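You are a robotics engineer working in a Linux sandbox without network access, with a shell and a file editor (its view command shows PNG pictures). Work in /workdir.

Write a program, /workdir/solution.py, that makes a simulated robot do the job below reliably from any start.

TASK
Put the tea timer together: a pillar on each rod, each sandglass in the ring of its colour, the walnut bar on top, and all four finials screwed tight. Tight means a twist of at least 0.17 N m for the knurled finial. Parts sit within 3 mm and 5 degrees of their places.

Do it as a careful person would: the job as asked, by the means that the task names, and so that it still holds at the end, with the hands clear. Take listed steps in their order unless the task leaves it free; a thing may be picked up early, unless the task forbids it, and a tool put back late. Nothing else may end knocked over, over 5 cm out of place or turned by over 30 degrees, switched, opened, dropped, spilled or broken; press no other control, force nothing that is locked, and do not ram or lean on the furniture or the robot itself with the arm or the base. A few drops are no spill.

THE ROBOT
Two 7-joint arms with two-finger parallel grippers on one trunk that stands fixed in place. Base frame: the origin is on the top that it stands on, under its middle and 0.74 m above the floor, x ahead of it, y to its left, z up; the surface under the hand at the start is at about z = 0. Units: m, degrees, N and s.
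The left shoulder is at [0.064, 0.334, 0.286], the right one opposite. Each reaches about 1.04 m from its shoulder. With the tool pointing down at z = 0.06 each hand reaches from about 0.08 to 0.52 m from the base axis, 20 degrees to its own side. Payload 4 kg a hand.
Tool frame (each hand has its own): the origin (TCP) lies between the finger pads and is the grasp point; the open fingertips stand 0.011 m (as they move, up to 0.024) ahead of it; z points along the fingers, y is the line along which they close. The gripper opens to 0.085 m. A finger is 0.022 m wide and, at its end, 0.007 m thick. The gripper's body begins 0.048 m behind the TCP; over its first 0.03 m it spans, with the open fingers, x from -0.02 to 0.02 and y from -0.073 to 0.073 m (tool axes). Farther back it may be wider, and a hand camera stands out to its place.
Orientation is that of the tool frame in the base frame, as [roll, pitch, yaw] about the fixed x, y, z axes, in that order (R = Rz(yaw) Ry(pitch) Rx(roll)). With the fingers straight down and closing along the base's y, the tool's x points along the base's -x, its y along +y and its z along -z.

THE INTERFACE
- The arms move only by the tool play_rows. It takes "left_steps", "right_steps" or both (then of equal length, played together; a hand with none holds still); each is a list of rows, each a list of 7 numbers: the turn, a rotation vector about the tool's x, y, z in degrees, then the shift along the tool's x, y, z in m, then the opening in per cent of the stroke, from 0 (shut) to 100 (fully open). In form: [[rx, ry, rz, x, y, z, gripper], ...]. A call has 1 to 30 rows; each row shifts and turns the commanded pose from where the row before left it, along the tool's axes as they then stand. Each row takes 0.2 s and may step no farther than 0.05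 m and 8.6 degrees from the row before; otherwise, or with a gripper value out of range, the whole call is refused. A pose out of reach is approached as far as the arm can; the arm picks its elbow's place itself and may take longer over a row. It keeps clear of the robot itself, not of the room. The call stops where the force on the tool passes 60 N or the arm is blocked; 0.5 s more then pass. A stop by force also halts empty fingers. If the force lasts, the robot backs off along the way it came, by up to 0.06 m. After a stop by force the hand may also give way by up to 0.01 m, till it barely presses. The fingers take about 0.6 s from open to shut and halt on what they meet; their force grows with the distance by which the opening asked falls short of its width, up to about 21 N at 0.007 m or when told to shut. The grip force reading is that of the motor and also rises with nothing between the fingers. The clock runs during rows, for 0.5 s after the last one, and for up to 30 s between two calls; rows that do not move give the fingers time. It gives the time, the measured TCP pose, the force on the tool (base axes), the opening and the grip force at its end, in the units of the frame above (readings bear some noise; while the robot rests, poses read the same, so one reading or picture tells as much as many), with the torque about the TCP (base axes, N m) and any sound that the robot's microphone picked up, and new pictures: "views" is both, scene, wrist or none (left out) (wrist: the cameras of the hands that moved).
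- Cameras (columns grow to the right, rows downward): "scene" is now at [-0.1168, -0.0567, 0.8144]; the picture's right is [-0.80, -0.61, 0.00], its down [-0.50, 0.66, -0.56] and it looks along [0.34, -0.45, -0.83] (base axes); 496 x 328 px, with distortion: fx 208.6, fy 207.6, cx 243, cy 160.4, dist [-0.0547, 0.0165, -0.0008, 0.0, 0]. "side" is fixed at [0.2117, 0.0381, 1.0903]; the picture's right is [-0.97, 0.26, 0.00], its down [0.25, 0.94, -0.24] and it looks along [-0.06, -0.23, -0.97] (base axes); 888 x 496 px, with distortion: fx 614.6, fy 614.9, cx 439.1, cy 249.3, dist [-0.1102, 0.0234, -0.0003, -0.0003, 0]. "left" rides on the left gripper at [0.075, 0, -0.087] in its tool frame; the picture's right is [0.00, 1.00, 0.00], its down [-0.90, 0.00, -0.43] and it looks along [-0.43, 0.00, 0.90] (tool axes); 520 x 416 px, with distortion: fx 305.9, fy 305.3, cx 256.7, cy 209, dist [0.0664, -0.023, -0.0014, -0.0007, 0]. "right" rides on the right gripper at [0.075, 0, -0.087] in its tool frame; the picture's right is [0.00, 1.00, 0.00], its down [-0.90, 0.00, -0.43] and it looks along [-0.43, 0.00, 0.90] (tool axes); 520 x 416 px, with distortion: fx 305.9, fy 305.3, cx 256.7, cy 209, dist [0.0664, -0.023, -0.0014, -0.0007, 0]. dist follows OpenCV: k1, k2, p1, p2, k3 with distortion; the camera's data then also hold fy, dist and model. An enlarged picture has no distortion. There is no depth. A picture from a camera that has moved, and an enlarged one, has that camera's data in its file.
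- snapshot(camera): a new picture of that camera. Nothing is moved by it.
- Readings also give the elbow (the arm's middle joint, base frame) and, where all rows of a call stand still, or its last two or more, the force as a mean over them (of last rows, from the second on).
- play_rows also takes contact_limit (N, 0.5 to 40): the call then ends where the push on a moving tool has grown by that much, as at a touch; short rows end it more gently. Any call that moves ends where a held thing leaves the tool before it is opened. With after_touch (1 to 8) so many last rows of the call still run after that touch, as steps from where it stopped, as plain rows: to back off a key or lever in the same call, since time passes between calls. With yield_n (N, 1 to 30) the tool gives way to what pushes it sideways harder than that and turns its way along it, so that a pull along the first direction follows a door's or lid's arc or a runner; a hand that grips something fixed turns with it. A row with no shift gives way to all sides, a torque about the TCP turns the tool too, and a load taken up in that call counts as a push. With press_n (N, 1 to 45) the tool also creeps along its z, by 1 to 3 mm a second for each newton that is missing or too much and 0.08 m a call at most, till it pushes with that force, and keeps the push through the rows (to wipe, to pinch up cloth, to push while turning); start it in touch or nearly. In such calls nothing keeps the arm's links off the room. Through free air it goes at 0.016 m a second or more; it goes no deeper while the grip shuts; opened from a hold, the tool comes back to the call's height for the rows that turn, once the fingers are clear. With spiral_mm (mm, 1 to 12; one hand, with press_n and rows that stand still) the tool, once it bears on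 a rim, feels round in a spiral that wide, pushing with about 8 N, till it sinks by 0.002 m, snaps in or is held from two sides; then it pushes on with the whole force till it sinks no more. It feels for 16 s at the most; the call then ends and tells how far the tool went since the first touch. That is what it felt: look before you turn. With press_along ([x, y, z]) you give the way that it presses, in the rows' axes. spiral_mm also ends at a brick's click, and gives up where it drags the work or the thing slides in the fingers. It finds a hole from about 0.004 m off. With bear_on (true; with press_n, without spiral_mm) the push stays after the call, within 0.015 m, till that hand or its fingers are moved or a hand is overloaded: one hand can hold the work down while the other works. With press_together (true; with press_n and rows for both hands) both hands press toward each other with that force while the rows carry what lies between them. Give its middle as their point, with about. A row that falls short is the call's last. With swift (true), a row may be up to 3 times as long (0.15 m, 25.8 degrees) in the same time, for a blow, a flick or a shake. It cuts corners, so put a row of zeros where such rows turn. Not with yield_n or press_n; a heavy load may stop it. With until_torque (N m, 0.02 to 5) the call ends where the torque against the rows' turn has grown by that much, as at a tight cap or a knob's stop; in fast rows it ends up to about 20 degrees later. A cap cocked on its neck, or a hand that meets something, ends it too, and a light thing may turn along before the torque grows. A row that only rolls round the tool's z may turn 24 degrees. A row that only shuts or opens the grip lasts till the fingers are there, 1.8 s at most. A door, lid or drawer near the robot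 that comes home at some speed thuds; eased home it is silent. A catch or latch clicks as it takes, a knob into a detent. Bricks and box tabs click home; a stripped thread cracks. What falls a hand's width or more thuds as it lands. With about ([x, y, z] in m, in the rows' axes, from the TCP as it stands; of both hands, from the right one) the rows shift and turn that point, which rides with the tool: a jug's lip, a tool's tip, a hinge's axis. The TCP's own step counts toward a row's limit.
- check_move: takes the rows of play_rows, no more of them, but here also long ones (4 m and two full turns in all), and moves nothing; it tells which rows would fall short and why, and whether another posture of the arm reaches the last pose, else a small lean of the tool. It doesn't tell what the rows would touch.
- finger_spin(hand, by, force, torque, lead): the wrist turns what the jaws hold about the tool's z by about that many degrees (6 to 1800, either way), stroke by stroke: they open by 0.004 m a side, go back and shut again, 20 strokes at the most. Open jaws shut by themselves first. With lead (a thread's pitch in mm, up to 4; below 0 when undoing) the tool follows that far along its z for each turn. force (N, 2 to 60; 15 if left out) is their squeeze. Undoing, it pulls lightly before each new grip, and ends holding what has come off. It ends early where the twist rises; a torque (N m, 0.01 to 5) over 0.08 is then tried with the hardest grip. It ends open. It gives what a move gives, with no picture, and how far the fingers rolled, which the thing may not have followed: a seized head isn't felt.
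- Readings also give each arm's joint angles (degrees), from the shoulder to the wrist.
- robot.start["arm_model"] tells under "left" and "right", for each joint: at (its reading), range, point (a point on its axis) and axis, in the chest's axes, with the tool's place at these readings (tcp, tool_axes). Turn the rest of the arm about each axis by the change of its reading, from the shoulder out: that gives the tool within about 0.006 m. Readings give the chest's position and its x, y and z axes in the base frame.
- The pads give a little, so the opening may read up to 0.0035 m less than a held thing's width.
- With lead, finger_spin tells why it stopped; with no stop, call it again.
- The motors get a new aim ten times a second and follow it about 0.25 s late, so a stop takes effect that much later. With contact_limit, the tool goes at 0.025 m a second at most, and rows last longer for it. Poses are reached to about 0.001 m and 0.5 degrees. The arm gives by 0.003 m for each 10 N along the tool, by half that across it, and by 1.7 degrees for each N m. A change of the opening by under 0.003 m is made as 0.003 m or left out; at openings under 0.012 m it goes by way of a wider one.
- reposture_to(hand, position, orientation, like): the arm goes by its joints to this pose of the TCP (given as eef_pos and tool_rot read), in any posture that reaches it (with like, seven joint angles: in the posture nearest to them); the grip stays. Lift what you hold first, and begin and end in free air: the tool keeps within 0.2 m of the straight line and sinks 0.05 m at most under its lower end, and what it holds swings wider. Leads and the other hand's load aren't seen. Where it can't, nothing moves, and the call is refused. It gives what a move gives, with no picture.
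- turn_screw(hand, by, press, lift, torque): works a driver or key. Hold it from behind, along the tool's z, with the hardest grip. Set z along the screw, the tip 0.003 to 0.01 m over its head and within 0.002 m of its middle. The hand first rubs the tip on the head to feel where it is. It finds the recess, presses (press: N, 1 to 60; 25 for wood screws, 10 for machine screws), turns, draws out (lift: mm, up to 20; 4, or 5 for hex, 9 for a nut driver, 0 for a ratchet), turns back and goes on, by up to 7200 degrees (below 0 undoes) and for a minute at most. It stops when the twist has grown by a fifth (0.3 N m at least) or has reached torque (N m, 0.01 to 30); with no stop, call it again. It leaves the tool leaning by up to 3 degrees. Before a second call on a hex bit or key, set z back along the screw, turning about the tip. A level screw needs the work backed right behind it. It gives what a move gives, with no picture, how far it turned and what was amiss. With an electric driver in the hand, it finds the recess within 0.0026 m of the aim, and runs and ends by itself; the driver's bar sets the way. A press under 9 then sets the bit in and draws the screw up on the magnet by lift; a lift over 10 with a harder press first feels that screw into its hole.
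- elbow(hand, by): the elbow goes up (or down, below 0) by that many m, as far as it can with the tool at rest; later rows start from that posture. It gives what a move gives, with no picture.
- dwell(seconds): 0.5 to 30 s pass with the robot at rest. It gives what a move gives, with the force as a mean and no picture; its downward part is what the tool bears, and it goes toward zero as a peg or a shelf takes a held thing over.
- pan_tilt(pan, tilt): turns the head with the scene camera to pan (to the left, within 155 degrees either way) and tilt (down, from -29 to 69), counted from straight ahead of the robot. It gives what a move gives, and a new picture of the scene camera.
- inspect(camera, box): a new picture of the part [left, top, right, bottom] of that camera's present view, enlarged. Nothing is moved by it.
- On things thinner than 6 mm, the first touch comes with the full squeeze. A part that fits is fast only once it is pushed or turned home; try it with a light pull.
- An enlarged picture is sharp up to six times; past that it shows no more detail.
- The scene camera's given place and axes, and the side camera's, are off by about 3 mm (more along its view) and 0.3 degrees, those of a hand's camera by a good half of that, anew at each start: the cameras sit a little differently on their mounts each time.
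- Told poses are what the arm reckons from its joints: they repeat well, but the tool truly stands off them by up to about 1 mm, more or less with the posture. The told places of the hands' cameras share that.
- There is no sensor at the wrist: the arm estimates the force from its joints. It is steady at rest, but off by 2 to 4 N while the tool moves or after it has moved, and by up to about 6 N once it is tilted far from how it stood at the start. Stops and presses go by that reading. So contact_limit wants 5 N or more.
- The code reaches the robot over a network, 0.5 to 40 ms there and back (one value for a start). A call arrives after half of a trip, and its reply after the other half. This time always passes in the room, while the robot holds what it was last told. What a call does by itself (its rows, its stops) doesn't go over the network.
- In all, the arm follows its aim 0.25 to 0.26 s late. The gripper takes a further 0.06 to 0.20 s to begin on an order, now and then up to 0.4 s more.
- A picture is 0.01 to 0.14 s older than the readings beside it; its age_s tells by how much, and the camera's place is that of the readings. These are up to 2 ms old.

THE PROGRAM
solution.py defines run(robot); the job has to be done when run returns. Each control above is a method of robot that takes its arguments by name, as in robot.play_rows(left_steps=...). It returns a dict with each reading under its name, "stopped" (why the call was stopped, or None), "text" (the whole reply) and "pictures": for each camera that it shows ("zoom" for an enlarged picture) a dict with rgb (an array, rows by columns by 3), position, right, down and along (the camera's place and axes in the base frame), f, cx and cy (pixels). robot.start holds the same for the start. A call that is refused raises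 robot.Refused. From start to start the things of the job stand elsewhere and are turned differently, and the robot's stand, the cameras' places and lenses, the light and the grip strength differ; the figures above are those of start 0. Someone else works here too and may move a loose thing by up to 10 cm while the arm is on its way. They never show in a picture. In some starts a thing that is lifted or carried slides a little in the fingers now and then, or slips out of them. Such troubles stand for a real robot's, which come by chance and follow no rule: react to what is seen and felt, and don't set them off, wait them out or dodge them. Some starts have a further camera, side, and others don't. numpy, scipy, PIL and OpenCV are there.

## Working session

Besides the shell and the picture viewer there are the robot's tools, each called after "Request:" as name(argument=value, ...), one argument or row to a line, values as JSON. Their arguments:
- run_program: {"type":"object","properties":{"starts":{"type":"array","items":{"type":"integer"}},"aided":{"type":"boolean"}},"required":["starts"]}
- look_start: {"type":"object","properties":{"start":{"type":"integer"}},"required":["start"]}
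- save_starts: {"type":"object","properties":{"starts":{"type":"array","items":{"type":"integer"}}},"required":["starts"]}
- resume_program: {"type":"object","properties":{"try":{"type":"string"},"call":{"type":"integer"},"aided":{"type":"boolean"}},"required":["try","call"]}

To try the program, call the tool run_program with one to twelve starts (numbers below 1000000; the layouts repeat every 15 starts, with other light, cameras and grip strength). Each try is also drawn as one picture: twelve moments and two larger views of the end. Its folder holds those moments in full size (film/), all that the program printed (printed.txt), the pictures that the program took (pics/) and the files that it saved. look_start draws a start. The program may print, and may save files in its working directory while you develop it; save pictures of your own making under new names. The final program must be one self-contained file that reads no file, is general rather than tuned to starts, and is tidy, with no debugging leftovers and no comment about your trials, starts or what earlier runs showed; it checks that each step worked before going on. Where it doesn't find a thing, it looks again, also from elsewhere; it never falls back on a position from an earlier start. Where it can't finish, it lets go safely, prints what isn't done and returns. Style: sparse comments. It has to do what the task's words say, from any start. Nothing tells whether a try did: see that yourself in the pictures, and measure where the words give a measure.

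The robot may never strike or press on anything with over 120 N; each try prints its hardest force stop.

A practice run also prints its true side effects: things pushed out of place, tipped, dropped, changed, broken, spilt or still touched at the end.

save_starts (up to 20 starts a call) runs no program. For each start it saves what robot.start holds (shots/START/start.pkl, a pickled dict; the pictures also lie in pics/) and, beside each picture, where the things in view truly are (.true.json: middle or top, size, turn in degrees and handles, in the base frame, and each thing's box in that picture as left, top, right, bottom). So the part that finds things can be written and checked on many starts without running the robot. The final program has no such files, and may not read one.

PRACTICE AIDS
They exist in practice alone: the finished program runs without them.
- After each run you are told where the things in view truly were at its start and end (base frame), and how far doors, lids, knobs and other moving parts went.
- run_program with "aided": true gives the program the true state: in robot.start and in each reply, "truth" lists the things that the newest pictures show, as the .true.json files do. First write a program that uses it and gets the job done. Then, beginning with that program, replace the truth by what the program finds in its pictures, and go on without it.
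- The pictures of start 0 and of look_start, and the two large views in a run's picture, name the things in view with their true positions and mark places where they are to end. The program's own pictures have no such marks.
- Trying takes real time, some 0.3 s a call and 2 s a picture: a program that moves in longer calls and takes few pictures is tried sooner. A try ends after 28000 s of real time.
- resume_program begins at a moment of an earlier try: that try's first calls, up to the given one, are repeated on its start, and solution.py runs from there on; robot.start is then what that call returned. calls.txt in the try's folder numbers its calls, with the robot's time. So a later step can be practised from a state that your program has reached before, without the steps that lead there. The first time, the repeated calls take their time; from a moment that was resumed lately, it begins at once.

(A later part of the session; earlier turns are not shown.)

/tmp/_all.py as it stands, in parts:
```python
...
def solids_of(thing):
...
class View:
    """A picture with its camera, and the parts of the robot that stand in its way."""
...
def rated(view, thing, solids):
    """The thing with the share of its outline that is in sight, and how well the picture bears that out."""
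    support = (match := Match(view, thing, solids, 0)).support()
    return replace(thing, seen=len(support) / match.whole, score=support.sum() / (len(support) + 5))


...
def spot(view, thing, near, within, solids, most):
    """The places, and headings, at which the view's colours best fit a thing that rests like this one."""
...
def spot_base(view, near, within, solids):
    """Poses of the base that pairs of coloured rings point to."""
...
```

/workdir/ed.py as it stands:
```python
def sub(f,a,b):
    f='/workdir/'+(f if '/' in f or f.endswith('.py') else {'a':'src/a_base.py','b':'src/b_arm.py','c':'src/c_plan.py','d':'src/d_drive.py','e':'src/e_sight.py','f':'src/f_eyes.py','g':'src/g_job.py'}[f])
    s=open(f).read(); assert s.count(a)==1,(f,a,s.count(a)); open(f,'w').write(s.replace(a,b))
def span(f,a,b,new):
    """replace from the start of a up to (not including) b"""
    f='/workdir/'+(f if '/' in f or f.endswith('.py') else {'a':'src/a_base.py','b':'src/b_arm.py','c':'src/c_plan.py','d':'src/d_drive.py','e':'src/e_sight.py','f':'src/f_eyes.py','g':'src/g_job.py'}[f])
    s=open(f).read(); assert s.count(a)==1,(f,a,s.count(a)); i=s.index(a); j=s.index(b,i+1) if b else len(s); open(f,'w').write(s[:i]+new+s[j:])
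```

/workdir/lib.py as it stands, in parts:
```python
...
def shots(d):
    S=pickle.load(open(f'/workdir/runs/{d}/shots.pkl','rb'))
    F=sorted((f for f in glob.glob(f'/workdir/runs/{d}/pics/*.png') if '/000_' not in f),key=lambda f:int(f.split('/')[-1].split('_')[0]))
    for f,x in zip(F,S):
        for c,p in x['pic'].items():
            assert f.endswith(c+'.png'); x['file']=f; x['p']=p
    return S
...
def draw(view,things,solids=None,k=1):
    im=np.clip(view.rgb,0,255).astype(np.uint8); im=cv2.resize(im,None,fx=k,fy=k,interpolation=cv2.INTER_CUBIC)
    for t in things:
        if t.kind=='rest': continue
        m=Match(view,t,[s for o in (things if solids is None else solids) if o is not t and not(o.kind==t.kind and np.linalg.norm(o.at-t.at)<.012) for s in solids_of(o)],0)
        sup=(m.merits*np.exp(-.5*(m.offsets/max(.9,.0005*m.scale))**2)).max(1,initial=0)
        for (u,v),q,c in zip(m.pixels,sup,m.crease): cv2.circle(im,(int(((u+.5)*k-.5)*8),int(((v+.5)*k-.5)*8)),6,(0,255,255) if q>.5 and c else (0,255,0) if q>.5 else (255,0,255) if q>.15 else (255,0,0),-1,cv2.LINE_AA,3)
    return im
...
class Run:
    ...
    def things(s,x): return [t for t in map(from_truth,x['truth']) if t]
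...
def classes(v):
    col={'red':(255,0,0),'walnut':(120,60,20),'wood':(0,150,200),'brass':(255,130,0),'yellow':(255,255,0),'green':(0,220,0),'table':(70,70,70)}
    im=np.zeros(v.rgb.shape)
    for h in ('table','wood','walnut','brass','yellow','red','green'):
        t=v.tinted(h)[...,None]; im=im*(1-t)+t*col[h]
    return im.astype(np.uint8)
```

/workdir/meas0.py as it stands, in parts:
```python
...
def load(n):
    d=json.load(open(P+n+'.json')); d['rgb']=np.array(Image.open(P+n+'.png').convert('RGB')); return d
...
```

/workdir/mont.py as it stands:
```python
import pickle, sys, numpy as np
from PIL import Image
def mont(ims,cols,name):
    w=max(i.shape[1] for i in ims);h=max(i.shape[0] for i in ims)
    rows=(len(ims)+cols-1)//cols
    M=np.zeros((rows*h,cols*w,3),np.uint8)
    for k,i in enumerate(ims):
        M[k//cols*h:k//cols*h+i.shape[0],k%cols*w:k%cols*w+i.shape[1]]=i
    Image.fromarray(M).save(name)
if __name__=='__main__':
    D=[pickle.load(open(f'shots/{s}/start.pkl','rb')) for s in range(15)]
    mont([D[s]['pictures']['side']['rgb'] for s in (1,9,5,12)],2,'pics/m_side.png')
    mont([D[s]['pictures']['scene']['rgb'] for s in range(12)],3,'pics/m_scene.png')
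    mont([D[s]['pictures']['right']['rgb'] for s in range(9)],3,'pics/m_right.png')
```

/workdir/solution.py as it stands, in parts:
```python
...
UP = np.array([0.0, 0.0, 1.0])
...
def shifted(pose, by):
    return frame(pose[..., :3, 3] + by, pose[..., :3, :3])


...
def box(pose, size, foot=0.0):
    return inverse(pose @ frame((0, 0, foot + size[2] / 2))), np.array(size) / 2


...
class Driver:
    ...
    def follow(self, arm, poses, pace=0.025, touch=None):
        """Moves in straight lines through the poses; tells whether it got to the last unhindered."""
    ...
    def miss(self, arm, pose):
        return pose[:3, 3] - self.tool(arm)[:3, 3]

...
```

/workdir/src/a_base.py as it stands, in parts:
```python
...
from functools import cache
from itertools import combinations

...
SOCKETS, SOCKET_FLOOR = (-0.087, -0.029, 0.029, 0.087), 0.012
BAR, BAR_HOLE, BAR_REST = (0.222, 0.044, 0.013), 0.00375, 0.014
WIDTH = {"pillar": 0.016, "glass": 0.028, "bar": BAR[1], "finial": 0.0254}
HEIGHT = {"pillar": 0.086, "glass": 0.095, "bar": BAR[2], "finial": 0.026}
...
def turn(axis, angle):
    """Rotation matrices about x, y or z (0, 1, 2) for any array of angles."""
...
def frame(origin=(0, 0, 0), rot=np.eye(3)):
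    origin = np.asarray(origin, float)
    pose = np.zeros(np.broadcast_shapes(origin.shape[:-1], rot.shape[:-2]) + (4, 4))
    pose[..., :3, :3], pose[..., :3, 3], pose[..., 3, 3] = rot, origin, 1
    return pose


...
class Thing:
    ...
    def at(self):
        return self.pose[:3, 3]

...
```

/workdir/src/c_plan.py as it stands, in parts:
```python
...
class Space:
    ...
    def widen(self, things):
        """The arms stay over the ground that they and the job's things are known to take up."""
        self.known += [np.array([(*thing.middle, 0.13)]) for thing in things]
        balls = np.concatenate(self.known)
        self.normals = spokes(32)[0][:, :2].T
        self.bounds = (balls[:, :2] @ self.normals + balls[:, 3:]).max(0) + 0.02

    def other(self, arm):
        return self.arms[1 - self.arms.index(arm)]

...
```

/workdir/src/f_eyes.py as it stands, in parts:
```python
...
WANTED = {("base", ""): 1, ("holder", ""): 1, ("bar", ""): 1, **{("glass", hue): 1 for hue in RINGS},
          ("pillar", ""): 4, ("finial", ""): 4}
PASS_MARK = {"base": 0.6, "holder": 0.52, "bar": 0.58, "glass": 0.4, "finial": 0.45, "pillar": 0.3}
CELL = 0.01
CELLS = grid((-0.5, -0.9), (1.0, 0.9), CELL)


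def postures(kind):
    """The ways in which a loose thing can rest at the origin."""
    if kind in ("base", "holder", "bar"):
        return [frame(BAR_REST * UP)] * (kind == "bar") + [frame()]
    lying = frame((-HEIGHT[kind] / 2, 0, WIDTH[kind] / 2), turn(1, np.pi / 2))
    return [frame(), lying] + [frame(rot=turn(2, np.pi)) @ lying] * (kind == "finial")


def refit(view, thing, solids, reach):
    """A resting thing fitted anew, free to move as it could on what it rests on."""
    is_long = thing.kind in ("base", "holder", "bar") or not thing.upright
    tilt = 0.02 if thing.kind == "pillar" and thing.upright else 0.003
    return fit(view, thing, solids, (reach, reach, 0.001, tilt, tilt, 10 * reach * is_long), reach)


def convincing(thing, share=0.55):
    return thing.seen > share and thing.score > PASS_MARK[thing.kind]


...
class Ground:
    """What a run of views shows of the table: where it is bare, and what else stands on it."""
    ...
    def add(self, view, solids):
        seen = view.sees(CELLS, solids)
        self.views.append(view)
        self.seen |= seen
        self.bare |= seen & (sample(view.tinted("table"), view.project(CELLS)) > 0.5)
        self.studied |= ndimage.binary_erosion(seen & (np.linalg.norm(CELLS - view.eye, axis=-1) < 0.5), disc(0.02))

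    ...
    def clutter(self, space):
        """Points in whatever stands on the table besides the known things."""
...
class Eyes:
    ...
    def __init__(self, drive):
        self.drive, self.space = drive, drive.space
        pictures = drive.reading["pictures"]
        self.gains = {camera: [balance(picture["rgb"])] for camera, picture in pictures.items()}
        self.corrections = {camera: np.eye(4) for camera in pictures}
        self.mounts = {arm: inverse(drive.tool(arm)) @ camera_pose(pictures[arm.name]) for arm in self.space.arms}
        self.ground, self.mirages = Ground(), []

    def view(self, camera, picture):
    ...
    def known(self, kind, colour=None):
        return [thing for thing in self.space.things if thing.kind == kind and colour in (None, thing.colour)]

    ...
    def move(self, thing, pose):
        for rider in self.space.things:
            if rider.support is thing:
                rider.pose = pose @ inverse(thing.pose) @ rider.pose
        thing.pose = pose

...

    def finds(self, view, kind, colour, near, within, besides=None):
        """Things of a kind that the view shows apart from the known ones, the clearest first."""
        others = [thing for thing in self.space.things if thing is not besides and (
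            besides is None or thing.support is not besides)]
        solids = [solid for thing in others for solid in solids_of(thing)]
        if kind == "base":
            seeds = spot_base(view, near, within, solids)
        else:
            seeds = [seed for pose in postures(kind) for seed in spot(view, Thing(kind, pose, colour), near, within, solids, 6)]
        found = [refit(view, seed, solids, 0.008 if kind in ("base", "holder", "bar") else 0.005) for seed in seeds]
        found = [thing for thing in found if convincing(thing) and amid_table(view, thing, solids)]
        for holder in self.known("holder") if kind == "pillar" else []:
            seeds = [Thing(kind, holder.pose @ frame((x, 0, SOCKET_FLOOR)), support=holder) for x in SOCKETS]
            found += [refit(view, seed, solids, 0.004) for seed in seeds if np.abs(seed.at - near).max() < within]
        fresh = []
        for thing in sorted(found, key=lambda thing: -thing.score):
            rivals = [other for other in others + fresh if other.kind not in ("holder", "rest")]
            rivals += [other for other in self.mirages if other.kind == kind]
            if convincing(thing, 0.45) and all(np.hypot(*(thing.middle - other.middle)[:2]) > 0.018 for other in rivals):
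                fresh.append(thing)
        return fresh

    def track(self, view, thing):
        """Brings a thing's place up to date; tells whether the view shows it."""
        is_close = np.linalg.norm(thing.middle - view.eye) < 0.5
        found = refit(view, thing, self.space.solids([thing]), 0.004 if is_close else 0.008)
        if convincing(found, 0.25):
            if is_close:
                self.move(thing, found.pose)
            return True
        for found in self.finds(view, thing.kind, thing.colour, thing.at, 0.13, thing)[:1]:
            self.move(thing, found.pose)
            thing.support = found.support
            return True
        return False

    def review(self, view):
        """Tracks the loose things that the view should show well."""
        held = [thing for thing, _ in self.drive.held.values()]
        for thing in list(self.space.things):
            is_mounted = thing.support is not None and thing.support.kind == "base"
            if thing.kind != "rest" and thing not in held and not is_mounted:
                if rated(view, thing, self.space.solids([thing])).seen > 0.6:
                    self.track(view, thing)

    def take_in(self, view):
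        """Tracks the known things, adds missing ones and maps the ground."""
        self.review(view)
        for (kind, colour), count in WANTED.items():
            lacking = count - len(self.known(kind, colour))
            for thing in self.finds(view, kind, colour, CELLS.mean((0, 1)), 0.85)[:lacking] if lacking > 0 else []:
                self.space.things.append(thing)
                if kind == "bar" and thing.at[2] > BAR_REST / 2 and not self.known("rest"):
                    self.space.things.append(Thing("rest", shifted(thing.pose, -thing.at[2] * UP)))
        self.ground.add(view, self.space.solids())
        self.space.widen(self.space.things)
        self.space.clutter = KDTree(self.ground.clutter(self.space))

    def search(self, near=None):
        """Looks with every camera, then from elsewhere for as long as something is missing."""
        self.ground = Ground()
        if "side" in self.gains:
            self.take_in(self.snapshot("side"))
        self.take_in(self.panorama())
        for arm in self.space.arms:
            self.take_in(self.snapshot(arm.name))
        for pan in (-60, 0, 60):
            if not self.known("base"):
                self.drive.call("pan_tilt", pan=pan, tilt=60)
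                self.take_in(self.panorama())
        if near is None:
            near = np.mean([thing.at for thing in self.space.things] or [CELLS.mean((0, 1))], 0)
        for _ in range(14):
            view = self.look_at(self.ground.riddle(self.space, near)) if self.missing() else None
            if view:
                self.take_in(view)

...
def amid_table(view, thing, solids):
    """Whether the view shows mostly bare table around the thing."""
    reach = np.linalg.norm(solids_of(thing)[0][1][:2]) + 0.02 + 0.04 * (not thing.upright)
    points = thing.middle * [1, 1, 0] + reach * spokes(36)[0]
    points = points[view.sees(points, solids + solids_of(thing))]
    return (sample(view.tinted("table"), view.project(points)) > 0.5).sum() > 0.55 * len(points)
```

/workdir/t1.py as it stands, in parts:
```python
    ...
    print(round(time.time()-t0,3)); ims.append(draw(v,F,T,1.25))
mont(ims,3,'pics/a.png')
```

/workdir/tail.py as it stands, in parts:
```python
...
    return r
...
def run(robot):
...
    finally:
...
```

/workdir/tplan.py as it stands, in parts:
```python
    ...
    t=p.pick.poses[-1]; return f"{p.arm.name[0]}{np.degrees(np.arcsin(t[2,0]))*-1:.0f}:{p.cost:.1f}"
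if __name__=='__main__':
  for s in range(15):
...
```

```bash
        limit = min([option[0] for option in options], default=np.inf) - 2
        for thing, slot in plans if limit > 2 else []:
            if (thing, slot) in pairs or thing.colour:
                options += self.relays(thing, self.goal(slot), limit)
        if not options:
            raise Trouble(f"no way was found to bring a {loose[0].name} to its place")
        return min(options, key=lambda option: option[0])[1:]

    def relays(self, thing, goal, limit):
        """The ways to bring a thing to the goal in two grips, by way of a bare spot."""
        spots = frame(self.eyes.ground.clearings(self.space, (thing.at + goal[:3, 3]) / 2, 40)[::2])
        options = []
        for spot, first in zip(spots, self.space.transfers(thing, spots, limit)):
            second = first and self.space.transfers(replace(thing, pose=spot), [goal], limit - first.cost)[0]
            if second:
                limit = first.cost + second.cost
                options.append((limit + 2, thing, first, None, spot))
        return options

    def approach(self, arm, stop):
        """Goes to the top of a stop's way; a way that the arm cannot take is not planned again."""
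        try:
            self.drive.travel(arm, stop.poses)
            if not self.drive.can_follow(arm, stop.poses[1:]):
                raise Blocked(f"the {arm.name} arm cannot go down there")
        except Blocked:
            self.space.refused.append((arm, stop.poses[0]))
            raise

    def take(self, thing, plan):
        """Picks the thing up; tells whether it was where the plan had it."""
        drive, eyes, arm, poses = self.drive, self.eyes, plan.arm, plan.pick.poses
        drive.grip(arm, open_gap(thing.kind))
        self.approach(arm, plan.pick)
        view = eyes.snapshot(arm.name)
        eyes.review(view)
        if not eyes.track(view, thing):
            self.doubt(thing, view)
            return False
        tool = tool_for(thing.kind, thing.pose, plan.grasp, poses[-1])
        if strayed(tool, poses[-1], 0.004):
            return False
        drive.follow(arm, shifted(poses[1:-1], tool[:3, 3] - poses[-1, :3, 3]))
        is_there = eyes.track(eyes.snapshot(arm.name), thing)
        closer = tool_for(thing.kind, thing.pose, plan.grasp, tool)
        if not is_there or strayed(closer, tool, 0.003):
            drive.follow(arm, poses[-2::-1])
            return False
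        for _ in range(2):
            if drive.follow(arm, [closer], 0.005, touch=8):
                break
        if np.linalg.norm(drive.miss(arm, closer)) > 0.003:
            self.space.refused.append((arm, poses[0]))
            raise Trouble(f"something was in the way to the {thing.name}")
        drive.settle(arm, closer, 0.0006)
        drive.grip(arm, 0)
        if abs(drive.gap(arm) + 0.001 - WIDTH[thing.kind]) > 0.004:
            raise Trouble(f"the fingers did not close on the {thing.name}")
        grasp = inverse(drive.tool(arm)) @ closer @ plan.grasp
        grasp[1, 3], thing.support = 0.0, None
        drive.held[arm] = thing, grasp
        if not drive.follow(arm, shifted(poses[-2::-1], closer[:3, 3] - poses[-1, :3, 3])):
            raise Trouble(f"the {thing.name} would not come up")
        if not eyes.gauge(arm, eyes.snapshot(arm.name)):
            raise Trouble(f"the {thing.name} does not sit in the fingers as it should")
        return True

    def doubt(self, thing, view):
        """Looks for a thing from elsewhere; one that is not there is struck off and searched for."""
        other = self.eyes.look_at(thing.middle, [view.eye])
        if not (other and self.eyes.track(other, thing)):
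            self.eyes.forget(thing)
            self.eyes.mirages = self.eyes.mirages[-2:] + [thing]
            self.eyes.search(thing.at)

    def sight_base(self, arm):
        """Measures the base from the hand, stepping aside if the load hides it."""
        drive, eyes, here = self.drive, self.eyes, self.drive.aim[arm]
        if drive.held[arm][0].kind != "bar" and eyes.track(eyes.snapshot(arm.name), self.base):
            return
        asides = shifted(here, np.outer([-0.07, 0.07], here[:3, 1]))
        costs = self.space.pose_cost(arm, asides[:, None], drive.gap(arm), self.space.solids([drive.held[arm][0]]))
        for aside in asides[np.argsort(costs)[:np.isfinite(costs).sum()]]:
            drive.travel(arm, np.array([aside, here]))
            is_seen = eyes.track(eyes.snapshot(arm.name), self.base)
            drive.follow(arm, [here])
            if is_seen:
                return
        raise Trouble("the base is not where it was")

    def put(self, arm, slot, spot=None):
        """Sets the held thing into its slot, or else down on the spot."""
        drive, thing = self.drive, self.drive.held[arm][0]

        def goal():
            return self.goal(slot) if slot else spot

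        def end(near):
            return tool_for(thing.kind, goal(), drive.held[arm][1], near)

        for _ in range(4):
            for stop in self.space.places(arm, thing, drive.held[arm][1], goal())[:1]:
                with suppress(Blocked):
                    self.approach(arm, stop)
                    if slot:
                        self.sight_base(arm)
                    self.eyes.gauge(arm, self.eyes.snapshot(arm.name))
                    if not strayed(end(stop.poses[-1]), stop.poses[-1], 0.006):
                        self.insert(arm, lambda: end(stop.poses[-1]), slot.mouth if slot else 0.0)
                        drive.release(arm, open_gap(thing.kind))
                        thing.pose = goal()
                        if slot:
                            slot.thing, thing.support = thing, self.base
                        drive.follow(arm, shifted(stop.poses[-2::-1], -drive.miss(arm, stop.poses[-1]) * [1, 1, 0]))
                        return self.confirm(arm, slot, thing)
        raise Trouble(f"the {thing.name} could not be brought over its place")

    def insert(self, arm, end, mouth):
        """Lowers the held thing until it rests with the tool at end(), measuring anew before each attempt."""
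        drive, eyes, thing = self.drive, self.eyes, self.drive.held[arm][0]
        for attempt in range(4):
            over = shifted(end(), (mouth + 0.005) * UP)
            drive.follow(arm, [over], 0.01)
            view = eyes.snapshot(arm.name)
            eyes.gauge(arm, view)
            if mouth and thing.kind != "bar":
                eyes.track(view, self.base)
            if strayed(shifted(end(), (mouth + 0.005) * UP), over, 0.006):
                continue
            seat = end()
            drive.follow(arm, [shifted(seat, (mouth + 0.003) * UP)], 0.01)
            trim = drive.settle(arm, shifted(seat, (mouth + 0.003) * UP)) * [1, 1, 0]
            if self.lower(arm, shifted(seat, trim), mouth):
                return
            if attempt and mouth:
                drive.feel_in(arm)
                if self.lower(arm, shifted(seat, -drive.miss(arm, seat) * [1, 1, 0]), mouth):
                    return
        raise Trouble(f"the {thing.name} would not go into its place")

    def lower(self, arm, seat, mouth):
        """Goes down by touch; tells whether the touch came at the seat."""
        drive = self.drive
        for _ in range(3):
            before = drive.miss(arm, seat)[2]
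            if before < -mouth + 0.008 > 0 or -before > mouth - 0.008 > 0:
                drive.follow(arm, [shifted(seat, (mouth - 0.008) * UP)], 0.003, touch=6)
            if -drive.miss(arm, seat)[2] < max(mouth - 0.006, 0) or mouth < 0.008:
                drive.follow(arm, [shifted(seat, -0.005 * UP)], 0.004, touch=7)
            left = -drive.miss(arm, seat)[2]
            if left < 0.0022 or left + before > -0.001:
                break
        return left < 0.0022

    def confirm(self, arm, slot, thing):
        """Checks in pictures that a part which was let go of is in its place."""
        eyes, view = self.eyes, self.eyes.snapshot(arm.name)
        if not slot:
            return eyes.track(view, thing) or self.doubt(thing, view)
        tried = []
        while view and len(tried) < 3:
            eyes.track(view, self.base)
            found = fit(view, thing, self.space.solids([thing]), (0.001, 0.001, 0.002, 0.02, 0.02, 0), 0.003)
            if convincing(found, 0.25) and not strayed(found.pose, thing.pose, 0.003):
                slot.done = slot.kind != "finial"
                return
            tried.append(view.eye)
            view = len(tried) < 3 and eyes.look_at(thing.middle, tried)
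        slot.thing = None
        eyes.forget(thing)
        raise Trouble(f"the {thing.name} is not in its place")

    def screw(self, slot):
        """Runs a finial down its rod, one stroke of the wrist at a time, and tightens it."""
        drive, finial = self.drive, slot.thing
        arm, stop, stroke = min(((arm, *self.space.wrenches(arm, finial)) for arm in self.space.arms),
                                key=lambda option: option[1].cost + np.linalg.norm(drive.miss(option[0], option[1].poses[0])))
        if not np.isfinite(stop.cost):
            raise Trouble("no hand can turn the finial")
        drive.grip(arm, open_gap("finial"))
        planned = finial.at
        self.approach(arm, stop)
        if not self.eyes.track(self.eyes.snapshot(arm.name), self.base):
            raise Trouble("the base is not where it was")
        if np.linalg.norm(finial.at - planned) > 0.004:
            return
        start = shifted(stop.poses[-1], finial.at - planned)
        drive.follow(arm, [start], 0.005, touch=8)
        for torque in TORQUES:
            for _ in range(int(2 * np.pi * 9 / stroke)):
                drive.roll_back(arm, shifted(start, finial.at - self.goal(slot)[:3, 3]))
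                turned, is_tight = drive.twist(arm, stroke, torque)
                sunk = min(turned / (2 * np.pi) * PITCH, finial.at[2] - self.base.at[2] - FINIAL_SEAT)
                finial.pose = shifted(finial.pose, -sunk * UP)
                if is_tight:
                    break
            else:
                raise Trouble("a finial does not get tight")
        drive.grip(arm, open_gap("finial"))
        drive.follow(arm, [shifted(drive.aim[arm], 0.05 * UP)])
        slot.done = True

    def let_go(self):
        """Sets down whatever is held and takes the hands up out of the things."""
        drive = self.drive
        for arm in self.space.arms:
            if arm not in drive.held and drive.gap(arm) < 0.05:
                drive.grip(arm, drive.gap(arm) + 0.012 * (drive.opening[arm] == 0))
            drive.rise(arm)
        for arm, (thing, grasp) in list(drive.held.items()):
            spots = frame(self.eyes.ground.clearings(self.space, drive.tool(arm)[:3, 3], 12))
            for spot in spots:
                if arm in drive.held:
                    with suppress(Trouble):
                        self.put(arm, None, spot)

    def recover(self, trouble):
        self.let_go()
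        if isinstance(trouble, Dropped):
            self.eyes.forget(trouble.thing)
            self.eyes.search(trouble.thing.at * [1, 1, 0])
        elif not isinstance(trouble, Blocked):
            self.eyes.search()

    def undone(self):
        return [Thing(slot.kind, None, slot.colour).name for slot in self.slots if not slot.done]


def run(robot):
    job = Job(robot)
    try:
        job.assemble()
    except Trouble as trouble:
        print("Stopped:", trouble)
    finally:
        with suppress(Trouble):
            job.let_go()
    print("Not done: " + ", ".join(job.undone()) if job.undone() else "The tea timer is put together.")
E
python3 - <<'E'
from ed import *
sub('a','from dataclasses import','from contextlib import suppress\nfrom dataclasses import')
sub('a','STROKE = 0.085\n','STROKE = 0.085\nTORQUES = (0.22, 0.28)\n')
sub('d','''    """The held thing has left the fingers."""
''','''    """The held thing has left the fingers."""

    def __init__(self, thing):
        super().__init__(f"the {thing.name} slipped out of the fingers")
        self.thing = thing
''')
span('d','    def check_hold','    def steps','''    def check_hold(self, arm):
        if arm in self.held:
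            thing, grasp = self.held[arm]
            thing.pose = self.tool(arm) @ grasp
            if self.gap(arm) < 0.008:
                raise Dropped(self.held.pop(arm)[0])

''')
sub('d','''    def rise(self, arm):''','''    def feel_in(self, arm):
        """Feels round for the hole under the held thing."""
        self.call("play_rows", **{arm.name + "_steps": [[0] * 7] * 3}, press_n=8, spiral_mm=3,
                  press_along=(-self.aim[arm][2, :3]).tolist())
        self.aim[arm] = self.tool(arm)
        self.check_hold(arm)

    def twist(self, arm, angle, torque):
        """One clockwise stroke on a threaded part; gives the angle turned and whether the torque was reached."""
        reply = self.call("finger_spin", hand=arm.name, by=np.degrees(angle), lead=1000 * PITCH, torque=torque)
        self.aim[arm], self.opening[arm] = self.tool(arm), 100 * self.gap(arm) / STROKE
        return np.radians(reply["fingers rolled"]), "torque" in (reply["stopped"] or "")

    def roll_back(self, arm, pose):
        """Rolls the open hand back anticlockwise to the pose."""
        angle = (heading(pose) - heading(self.aim[arm]) + 0.5) % (2 * np.pi) - 0.5
        count = int(abs(angle) / 0.4) + 1
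        self.call("play_rows", **{arm.name + "_steps": [[0, 0, -np.degrees(angle) / count, 0, 0, 0, self.opening[arm]]] * count})
        self.aim[arm] = self.aim[arm] @ frame(rot=turn(2, -angle))
        self.follow(arm, [pose])
        self.settle(arm, pose)

    def rise(self, arm):''')
sub('f','''        for arm, (thing, grasp) in drive.held.items():
            thing.pose = drive.tool(arm) @ grasp
''','')
E
cat > tail.py <<'E'


# ================================================================ DEV TAIL
import pickle, time, traceback, functools
np.set_printoptions(precision=4, suppress=True, linewidth=200)
LOG = open('log.txt', 'w'); SHOTS = []; DEV = dict(n=0, depth=0, tag='', truth=None, job=None, events=[])
def log(*a): print('  ' * DEV['depth'] + ' '.join(str(x) for x in a), file=LOG, flush=True)
def event(*a): DEV['events'].append(f"{DEV['n']}:" + ' '.join(str(x) for x in a)); log('EVENT', *a)
def brief(x):
    if isinstance(x, Thing): return f"<{x.name} {x.at.round(4)} tilt {np.degrees(np.arccos(np.clip(x.pose[2,2],-1,1))):.1f} yaw {np.degrees(heading(x.pose)):.1f} sc {x.score:.2f}/{x.seen:.2f}>"
    if isinstance(x, Arm): return x.name
    if isinstance(x, Transfer): return f"plan({x.arm.name},cost {x.cost:.1f},lean {np.degrees(np.arccos(-x.pick.poses[-1][2,2].clip(-1,1))):.0f})"
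    if isinstance(x, Stop): return f"stop({x.poses[-1][:3,3].round(3)},cost {x.cost:.1f})"
    if isinstance(x, Slot): return f"slot({x.kind},{x.seat[0]})"
    if isinstance(x, View): return f"view{getattr(x,'no','')}"
    if isinstance(x, np.ndarray): return str(x[..., :3, 3].reshape(-1, 3)[-1].round(4)) if x.shape[-2:] == (4, 4) else str(x.round(4)) if x.size < 8 else '[..]'
    if isinstance(x, (list, tuple)): return '(' + ', '.join(map(brief, x[:6])) + ')'
    if isinstance(x, float): return f'{x:.4f}'
    return '' if callable(x) else str(x)
def traced(owner, name, opening=True, show=lambda r: True):
    f = owner[name] if isinstance(owner, dict) else getattr(owner, name)
    def g(*a, **k):
        args = ', '.join(brief(x) for x in a[0 if isinstance(owner, dict) else 1:]); t0 = time.process_time()
        if opening: log(f'> {name}({args})')
        DEV['depth'] += 1; old = DEV['tag']; DEV['tag'] = name
        try: r = f(*a, **k)
        except Trouble as e:
            DEV['depth'] -= 1; log(f'< {name} raised {e!r}')
            if not getattr(e, 'told', 0): e.told = 1; event(type(e).__name__, str(e)[:110])
            raise
        finally: DEV['tag'] = old
        DEV['depth'] -= 1; dt = time.process_time() - t0
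        if (r is not None or not opening) and show(r): log(f"< {name}{'' if opening else '('+args+')'} = {brief(r)}" + (f' [{dt:.1f}s]' if dt > 1 else ''))
        return r
    if isinstance(owner, dict): owner[name] = g
    else: setattr(owner, name, g)
_call = Driver.call
def call(s, control, **a):
    try: r = _call(s, control, **a)
    except Blocked as e: log('REFUSED', control, a if control != 'play_rows' else '', e); raise
    DEV['n'] += 1
    h = 'left' if ('left_steps' in a or a.get('hand') == 'left') else 'right'
    ex = [l for l in r['text'].split('\n') if not l.startswith(('time_s', 'left_', 'right_', 'chest', 'head', 'left joints', 'right joints'))]
    if 'left_eef_pos' in r:
        log(DEV['n'], control, h[0], r['time_s'], r[h + '_eef_pos'], r[h + '_tool_rot'], 'F', r[h + '_ft_force'], 'T', r[h + '_torque'][2], 'gap', r[h + '_finger_gap'], {k: round(float(v), 2) for k, v in a.items() if k in ('contact_limit', 'by', 'torque', 'spiral_mm')} or '', ex or '', r[h + '_joint angles'] if control in ('reposture_to', 'finger_spin') else '')
        if 'spiral_mm' in a: event('spiral')
    elif control == 'check_move' and 'short' in r['text']: log(DEV['n'], control, ex)
    if r.get('truth') is not None: DEV['truth'] = r['truth']
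    return r
Driver.call = call
_view = Eyes.view
def view(s, camera, picture):
    v = _view(s, camera, picture); v.no = len(SHOTS); d = s.drive
    ok, jpg = cv2.imencode('.png', np.ascontiguousarray(picture['rgb'][..., ::-1]))
    SHOTS.append(dict(n=DEV['n'], tag=DEV['tag'], camera=camera, png=jpg, pic={k: x for k, x in picture.items() if k != 'rgb'}, balls=v.balls, solids=v.solids, gain=np.median(s.gains[camera], 0), correction=s.corrections[camera].copy(), truth=DEV['truth'],
        things=[(t.kind, t.pose.copy(), t.colour) for t in s.space.things], held={a.name: (t.kind, t.colour, g) for a, (t, g) in d.held.items()}, tools={a.name: d.tool(a) for a in s.space.arms}))
    log(f"view{v.no} call {DEV['n']} {camera}"); return v
Eyes.view = view
_track = Eyes.track
def track(s, v, t):
    before = t.pose; f = refit(v, t, s.space.solids([t]), 0.004); r = _track(s, v, t); d = t.at - before[:3, 3]
    log(f"track {t.name} {r} sc {f.score:.2f}/{f.seen:.2f} at {t.at.round(4)} d {(d*1e3).round(1)} tilt {np.degrees(np.arccos(t.pose[2,2].clip(-1,1))):.1f}" + (f" yaw {np.degrees(heading(t.pose)):.2f}" if t.kind in ('base', 'bar', 'holder') else ''))
    if np.linalg.norm(d) > 0.015: event('moved', t.name, before[:3, 3].round(3), d.round(3))
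    return r
Eyes.track = track
_gauge = Eyes.gauge
def gauge(s, arm, v):
    t, g0 = s.drive.held[arm]; r = _gauge(s, arm, v); g = s.drive.held[arm][1]; f = rated(v, t, s.space.solids([t]))
    d = (g - g0)[:3, 3] * 1e3; rot = np.degrees(Rotation.from_matrix(g[:3, :3] @ g0[:3, :3].T).as_rotvec())
    log(f"gauge {t.name} {r} sc {f.score:.2f}/{f.seen:.2f} foot {(g[:3,3]*1e3).round(1)} d {d.round(1)} rot {rot.round(1)}")
    if np.linalg.norm(d) > 2.5 or np.abs(rot).max() > 3 or not r: event('gauge', t.name, r, d.round(1), rot.round(0))
    return r
Eyes.gauge = gauge
_cal = Eyes.calibrate
def calibrate(s, arm, base):
    _cal(s, arm, base); c = s.corrections[arm.name]; log('correction', arm.name, (c[:3, 3] * 1e3).round(2), np.degrees(Rotation.from_matrix(c[:3, :3]).as_rotvec()).round(2), brief(base))
Eyes.calibrate = calibrate
_take_in = Eyes.take_in
def take_in(s, v):
    old = list(s.space.things); t0 = time.process_time(); _take_in(s, v)
    for t in s.space.things:
        if t not in old: log('NEW', brief(t))
    log('missing', s.missing(), 'clutter', s.space.clutter.n, f'[{time.process_time()-t0:.1f}s]')
Eyes.take_in = take_in
_lower = Job.lower
def lower(s, arm, seat, mouth):
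    r = _lower(s, arm, seat, mouth); log('lowered', r, (s.drive.miss(arm, seat) * -1e3).round(1))
    if not r: event('jam', s.drive.held[arm][0].name, round(-s.drive.miss(arm, seat)[2] * 1e3, 1))
    return r
Job.lower = lower
for n in ('choose', 'take', 'put', 'insert', 'confirm', 'screw', 'doubt', 'sight_base', 'recover', 'let_go', 'approach'): traced(Job, n)
for n in ('search', 'look_at', 'calibrate'): traced(Eyes, n)
for n in ('park',): traced(Driver, n)
traced(Driver, 'way_to', False, lambda r: r is None or len(r) > 2)
_run = run
def run(robot):
    if NO_SIDE: robot.start['pictures'].pop('side', None)
    try: _run(robot)
    except Exception: log(traceback.format_exc()); print(traceback.format_exc()[-700:])
    finally:
        pickle.dump(SHOTS, open('shots.pkl', 'wb')); print('calls', DEV['n'], 'cpu', round(time.process_time())); print('; '.join(DEV['events'])[:700])
NO_SIDE = False
E
cat > b.sh <<'E'
#!/bin/bash
# b.sh [final|noside]
cd /workdir
if [ "$1" = final ]; then cat src/*.py > solution.py; else cat src/*.py tail.py > solution.py; fi
[ "$1" = noside ] && echo "NO_SIDE = True" >> solution.py
[ -n "$2" ] && cat $2 >> solution.py
python3 -m py_compile solution.py && wc -l solution.py
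E
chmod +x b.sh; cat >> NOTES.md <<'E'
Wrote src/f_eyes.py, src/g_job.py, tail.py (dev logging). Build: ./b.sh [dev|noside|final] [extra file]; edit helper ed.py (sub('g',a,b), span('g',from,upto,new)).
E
./b.sh; python3 -m pyflakes solution.py 2>/dev/null | head
```

```text
1795 solution.py
```

```bash
cd /workdir; python3 - <<'E'
from ed import *
span('g','    def lower(self','    def confirm','''    def lower(self, arm, seat):
        """Goes down by touch; tells whether the touch came at the seat."""
        left = np.inf
        for _ in range(3):
            self.drive.follow(arm, [shifted(seat, -0.005 * UP)], 0.003, touch=6)
            before, left = left, -self.drive.miss(arm, seat)[2]
            if left < 0.0022 or before - left < 0.001:
                break
        return left < 0.0022

''')
sub('g','shifted(seat, trim), mouth)','shifted(seat, trim))')
sub('g','* [1, 1, 0]), mouth):','* [1, 1, 0])):')
sub('tail.py','def lower(s, arm, seat, mouth):\n    r = _lower(s, arm, seat, mouth)','def lower(s, arm, seat):\n    r = _lower(s, arm, seat)')
E
./b.sh
cat > fake.py <<'E'
# crude offline smoke test: a robot that only serves the start's pictures and follows rows exactly
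import sys,pickle,os
os.makedirs('/tmp/fk',exist_ok=True); os.chdir('/tmp/fk')
exec(compile(open('/workdir/solution.py').read(),'/workdir/solution.py','exec'))
st=pickle.load(open(f'/workdir/shots/{sys.argv[1]}/start.pkl','rb'))
class R:
    start=st
    class Refused(Exception): pass
    def snapshot(s,camera): return dict(text='',pictures={camera:st['pictures'][camera]})
    def inspect(s,camera,box):
        p=st['pictures'][camera]; K=np.array([[p['f'],0,p['cx']],[0,p['fy'],p['cy']],[0,0,1]]); z=496/(box[2]-box[0])
        N=np.array([[p['f']*z,0,(p['cx']-box[0])*z],[0,p['f']*z,(p['cy']-box[1])*z],[0,0,1]])
        m=cv2.initUndistortRectifyMap(K,np.array(p['dist']),None,N,(496,328),cv2.CV_32FC1)
        q={k:v for k,v in p.items() if k not in('fy','dist')}; q.update(rgb=cv2.remap(p['rgb'],*m,cv2.INTER_CUBIC),f=N[0,0],cx=N[0,2],cy=N[1,2]); return dict(text='',pictures={'zoom':q})
    def __getattr__(s,n):
        def f(**a): raise SystemExit(n)
        return f
run(R())
E
python3 fake.py 0; cut -c1-200 /tmp/fk/log.txt | head -70
```

```text
1791 solution.py
calls 13 cpu 25
11:moved walnut bar [ 0.478 -0.44   0.014] [ 0.016 -0.003  0.001]; 11:moved red sandglass [ 0.026 -0.122 -0.   ] [ 0.088 -0.023  0.014]
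> search()
  view0 call 1 side
  NEW <base [ 0.2479 -0.3042 -0.0001] tilt 0.2 yaw -45.1 sc 0.84/1.00>
  NEW <holder [ 0.1235 -0.1537 -0.0003] tilt 0.1 yaw 48.8 sc 0.85/1.00>
  NEW <walnut bar [ 0.4781 -0.4399  0.0137] tilt 0.0 yaw 126.6 sc 0.87/1.00>
  NEW <rest [ 0.4781 -0.4399  0.    ] tilt 0.0 yaw 126.6 sc 0.00/0.00>
  NEW <green sandglass [ 0.1313 -0.0274  0.    ] tilt 0.1 yaw -0.0 sc 0.66/1.00>
  NEW <yellow sandglass [-0.0837 -0.226  -0.0001] tilt 0.0 yaw 0.0 sc 0.81/1.00>
  NEW <red sandglass [ 0.0258 -0.1225 -0.    ] tilt 0.0 yaw 0.0 sc 0.83/1.00>
  NEW <pillar [ 0.0666 -0.2189  0.0118] tilt 0.1 yaw 48.8 sc 0.74/0.73>
  NEW <pillar [ 0.1047 -0.1753  0.0117] tilt 0.1 yaw 48.8 sc 0.48/0.75>
  NEW <pillar [ 0.1437 -0.1322  0.0117] tilt 0.6 yaw 48.8 sc 0.39/0.73>
  NEW <pillar [ 0.1831 -0.0883  0.0117] tilt 1.3 yaw 48.8 sc 0.35/0.73>
  NEW <finial [ 0.326  -0.531  -0.0001] tilt 0.0 yaw 0.0 sc 0.83/1.00>
  NEW <finial [ 0.2623 -0.462  -0.0001] tilt 0.0 yaw 0.0 sc 0.83/1.00>
  NEW <finial [ 0.4329 -0.5778 -0.0001] tilt 0.0 yaw -0.0 sc 0.82/1.00>
  NEW <finial [ 0.3028 -0.5906 -0.0001] tilt 0.0 yaw -0.0 sc 0.80/1.00>
  missing [] clutter 2933 [19.4s]
  view1 call 11 scene
  track base True sc 0.29/1.00 at [ 0.2579 -0.3066  0.0022] d [10.  -2.4  2.2] tilt 0.5 yaw -44.85
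  track holder False sc 0.12/0.73 at [ 0.1235 -0.1537 -0.0003] d [0. 0. 0.] tilt 0.1 yaw 48.82
  track walnut bar True sc 0.08/1.00 at [ 0.4942 -0.4432  0.0148] d [16.1 -3.3  1.1] tilt 0.2 yaw 126.91
  EVENT moved walnut bar [ 0.478 -0.44   0.014] [ 0.016 -0.003  0.001]
  track green sandglass True sc 0.27/1.00 at [ 0.1407 -0.0268  0.0001] d [9.4 0.6 0. ] tilt 0.1
  track yellow sandglass True sc 0.23/1.00 at [-0.0837 -0.226  -0.0001] d [0. 0. 0.] tilt 0.0
  track red sandglass True sc 0.27/1.00 at [ 0.114  -0.1453  0.014 ] d [ 88.3 -22.8  14. ] tilt 90.0
  EVENT moved red sandglass [ 0.026 -0.122 -0.   ] [ 0.088 -0.023  0.014]
  track pillar True sc 0.50/0.73 at [ 0.0666 -0.2189  0.0118] d [0. 0. 0.] tilt 0.1
  track pillar True sc 0.48/0.73 at [ 0.1047 -0.1753  0.0117] d [0. 0. 0.] tilt 0.1
  track pillar True sc 0.46/0.75 at [ 0.1437 -0.1322  0.0117] d [0. 0. 0.] tilt 0.6
  track pillar True sc 0.50/0.75 at [ 0.1831 -0.0883  0.0117] d [0. 0. 0.] tilt 1.3
  missing [] clutter 3854 [2.3s]
  view2 call 12 left
  missing [] clutter 3854 [0.2s]
  view3 call 13 right
  track walnut bar True sc 0.21/1.00 at [ 0.4842 -0.4439  0.0149] d [-10.   -0.7   0.2] tilt 0.0 yaw 126.66
  track finial True sc 0.33/1.00 at [ 0.3314 -0.5354 -0.0001] d [ 5.4 -4.3  0. ] tilt 0.0
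  track finial True sc 0.69/1.00 at [ 0.4381 -0.582   0.0001] d [ 5.2 -4.2  0.2] tilt 0.0
  track finial True sc 0.27/1.00 at [ 0.3081 -0.5952 -0.0002] d [ 5.4 -4.6 -0.1] tilt 0.0
  missing [] clutter 3854 [1.7s]
> calibrate(left, <base [ 0.2579 -0.3066  0.0022] tilt 0.5 yaw -44.9 sc 0.84/1.00>)
  > park(right, [..], [..])
    > let_go()reposture_to
```

```bash
cd /workdir; python3 - <<'E'
from ed import *
span('f','    def finds(self','    def track(self','''    def finds(self, view, kind, colour, near, within, besides=None):
        """Things of a kind that the view shows apart from the known ones: the usual posture and the clearest first."""
        others = [thing for thing in self.space.things if besides is None or besides not in (thing, thing.support)]
        solids = [solid for thing in others for solid in solids_of(thing)]
        rivals = [thing for thing in others if thing.kind not in ("holder", "rest")]
        rivals += [thing for thing in self.mirages if thing.kind == kind]
        for seeds in self.seeds(view, kind, colour, near, within, solids):
            fits = [refit(view, seed, solids, 0.008 if kind in ("base", "holder", "bar") else 0.005) for seed in seeds]
            for thing in sorted(fits, key=lambda thing: -thing.score):
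                is_new = all(np.hypot(*(thing.middle - other.middle)[:2]) > 0.018 for other in rivals)
                if is_new and convincing(thing, 0.5) and (thing.support or amid_table(view, thing, solids)):
                    rivals.append(thing)
                    yield thing

    def seeds(self, view, kind, colour, near, within, solids):
        """Lists of rough poses worth fitting."""
        if kind == "base":
            yield spot_base(view, near, within, solids)
        for holder in self.known("holder") if kind == "pillar" else []:
            pillars = [Thing(kind, holder.pose @ frame((x, 0, SOCKET_FLOOR)), support=holder) for x in SOCKETS]
            yield [pillar for pillar in pillars if np.abs(pillar.at - near).max() < within]
        for poses in postures(kind):
            yield [seed for pose in poses for seed in spot(view, Thing(kind, pose, colour), near, within, solids, 6)]

''')
span('f','def postures(kind)','def refit','''def postures(kind):
    """The ways in which a loose thing can rest at the origin, in groups from the likeliest on."""
    if kind not in ("pillar", "glass", "finial"):
        return {"bar": [[frame(BAR_REST * UP), frame()]], "holder": [[frame()]]}.get(kind, [])
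    lying = frame((-HEIGHT[kind] / 2, 0, WIDTH[kind] / 2), turn(1, np.pi / 2))
    return [[frame()], [lying] + [frame(rot=turn(2, np.pi)) @ lying] * (kind == "finial")]


''')
sub('f','''    return thing.seen > share and thing.score > PASS_MARK[thing.kind]''','''    return thing.seen > share and thing.score > PASS_MARK[thing.kind] + 0.1 * (not thing.upright)''')
sub('f','def convincing(thing, share=0.55):','def convincing(thing, share):')
span('f','    def track(self','    def search(self','''    def track(self, view, thing):
        """Brings a thing's place up to date; tells whether the view shows it."""
        is_close = np.linalg.norm(thing.middle - view.eye) < CLOSE
        found = refit(view, thing, self.space.solids([thing]), 0.004 if is_close else 0.008)
        if not convincing(found, 0.25):
            found = next(self.finds(view, thing.kind, thing.colour, thing.at, 0.13, thing), None)
        if found and (is_close or np.linalg.norm(found.middle - thing.middle) > 0.02):
            self.move(thing, found.pose)
            thing.support = found.support
        return found is not None

    def review(self, view):
        """Tracks the loose things that the view shows from close by, or that are not yet sure."""
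        held = [thing for thing, _ in self.drive.held.values()]
        for thing in list(self.space.things):
            is_loose = thing.kind != "rest" and thing not in held and getattr(thing.support, "kind", "") != "base"
            if is_loose and (thing in self.unsure or np.linalg.norm(thing.middle - view.eye) < CLOSE):
                if rated(view, thing, self.space.solids([thing])).seen > 0.6 and self.track(view, thing):
                    self.unsure.discard(thing)

    def take_in(self, view):
        """Tracks the known things, adds missing ones and maps the ground."""
        self.review(view)
        for (kind, colour), count in WANTED.items():
            lacking = count - len(self.known(kind, colour))
            for thing in islice(self.finds(view, kind, colour, CELLS.mean((0, 1)), 0.8), lacking):
                self.space.things.append(thing)
                if kind == "bar" and thing.at[2] > BAR_REST / 2 and not self.known("rest"):
                    self.space.things.append(Thing("rest", shifted(thing.pose, -thing.at[2] * UP)))
        self.ground.add(view, self.space.solids())
        self.space.widen(self.space.things)
        self.space.clutter = KDTree(self.ground.clutter(self.space))

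''')
sub('f','self.ground, self.mirages = Ground(), []','self.ground, self.mirages, self.unsure = Ground(), [], set()')
sub('f','''        self.ground = Ground()
        if "side"''','''        self.ground, self.unsure = Ground(), set(self.space.things)
        if "side"''')
sub('f','CELL = 0.01\n','CLOSE = 0.5\nCELL = 0.01\n')
sub('f','axis=-1) < 0.5), disc','axis=-1) < CLOSE), disc')
sub('a','from itertools import combinations','from itertools import combinations, islice')
E
./b.sh; python3 fake.py 1; cut -c1-200 /tmp/fk/log.txt | grep -v NEW | head -70
```

```text
1791 solution.py
calls 13 cpu 22

> search()
  view0 call 1 side
  missing [('glass', 'green')] clutter 0 [12.2s]
  view1 call 11 scene
  missing [('glass', 'green')] clutter 18007 [5.6s]
  view2 call 12 left
  missing [('glass', 'green')] clutter 19611 [1.6s]
  view3 call 13 right
  missing [('glass', 'green')] clutter 19611 [1.5s]
  > look_at([0.07 0.01 0.  ])
    > let_go()reposture_to
```

```bash
cd /workdir; cat > dv.py <<'E'
"""dev viewer: load(dir) -> list of shots; V(x) -> View; TH(x) -> things"""
from lib import *
def load(d): return pickle.load(open((d if d.startswith('/') else f'/workdir/runs/{d}')+'/shots.pkl','rb'))
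def V(x): return View(dict(x['pic'],rgb=cv2.imdecode(x['png'],1)[...,::-1]),x['balls'],x['solids'],x['gain'],x['correction'])
def TH(x): return [Thing(k,p,c) for k,p,c in x['things']]
def save(ims,cols=2,out='pics/a.png'):
    h=max(i.shape[0] for i in ims); w=max(i.shape[1] for i in ims); rows=-(-len(ims)//cols); M=np.zeros((rows*h,cols*w,3),np.uint8)
    for k,i in enumerate(ims): M[k//cols*h:k//cols*h+i.shape[0],k%cols*w:k%cols*w+i.shape[1]]=i
    Image.fromarray(M).save('/workdir/'+out)
if __name__=='__main__':
    S=load(sys.argv[1]); ims=[]
    for a in sys.argv[2:]:
        mode=a.lstrip('0123456789-'); x=S[int(a[:len(a)-len(mode)])]; v=V(x)
        im=classes(v) if 'c' in mode else np.clip(v.rgb,0,255).astype(np.uint8) if 'r' in mode else draw(v,TH(x),k=2 if 'z' in mode else 1)
        if im.shape[1]>1100: im=cv2.resize(im,None,fx=1040/im.shape[1],fy=1040/im.shape[1],interpolation=cv2.INTER_AREA)
        ims.append(cv2.putText(np.ascontiguousarray(im),f"{a} {x['tag']} {x['camera']}",(4,14),0,.45,(255,255,0),1))
    save(ims,min(len(ims),3 if ims[0].shape[1]<600 else 2))
E
python3 dv.py /tmp/fk 0r 0c 1r 1c
```

```text
(no output)
```

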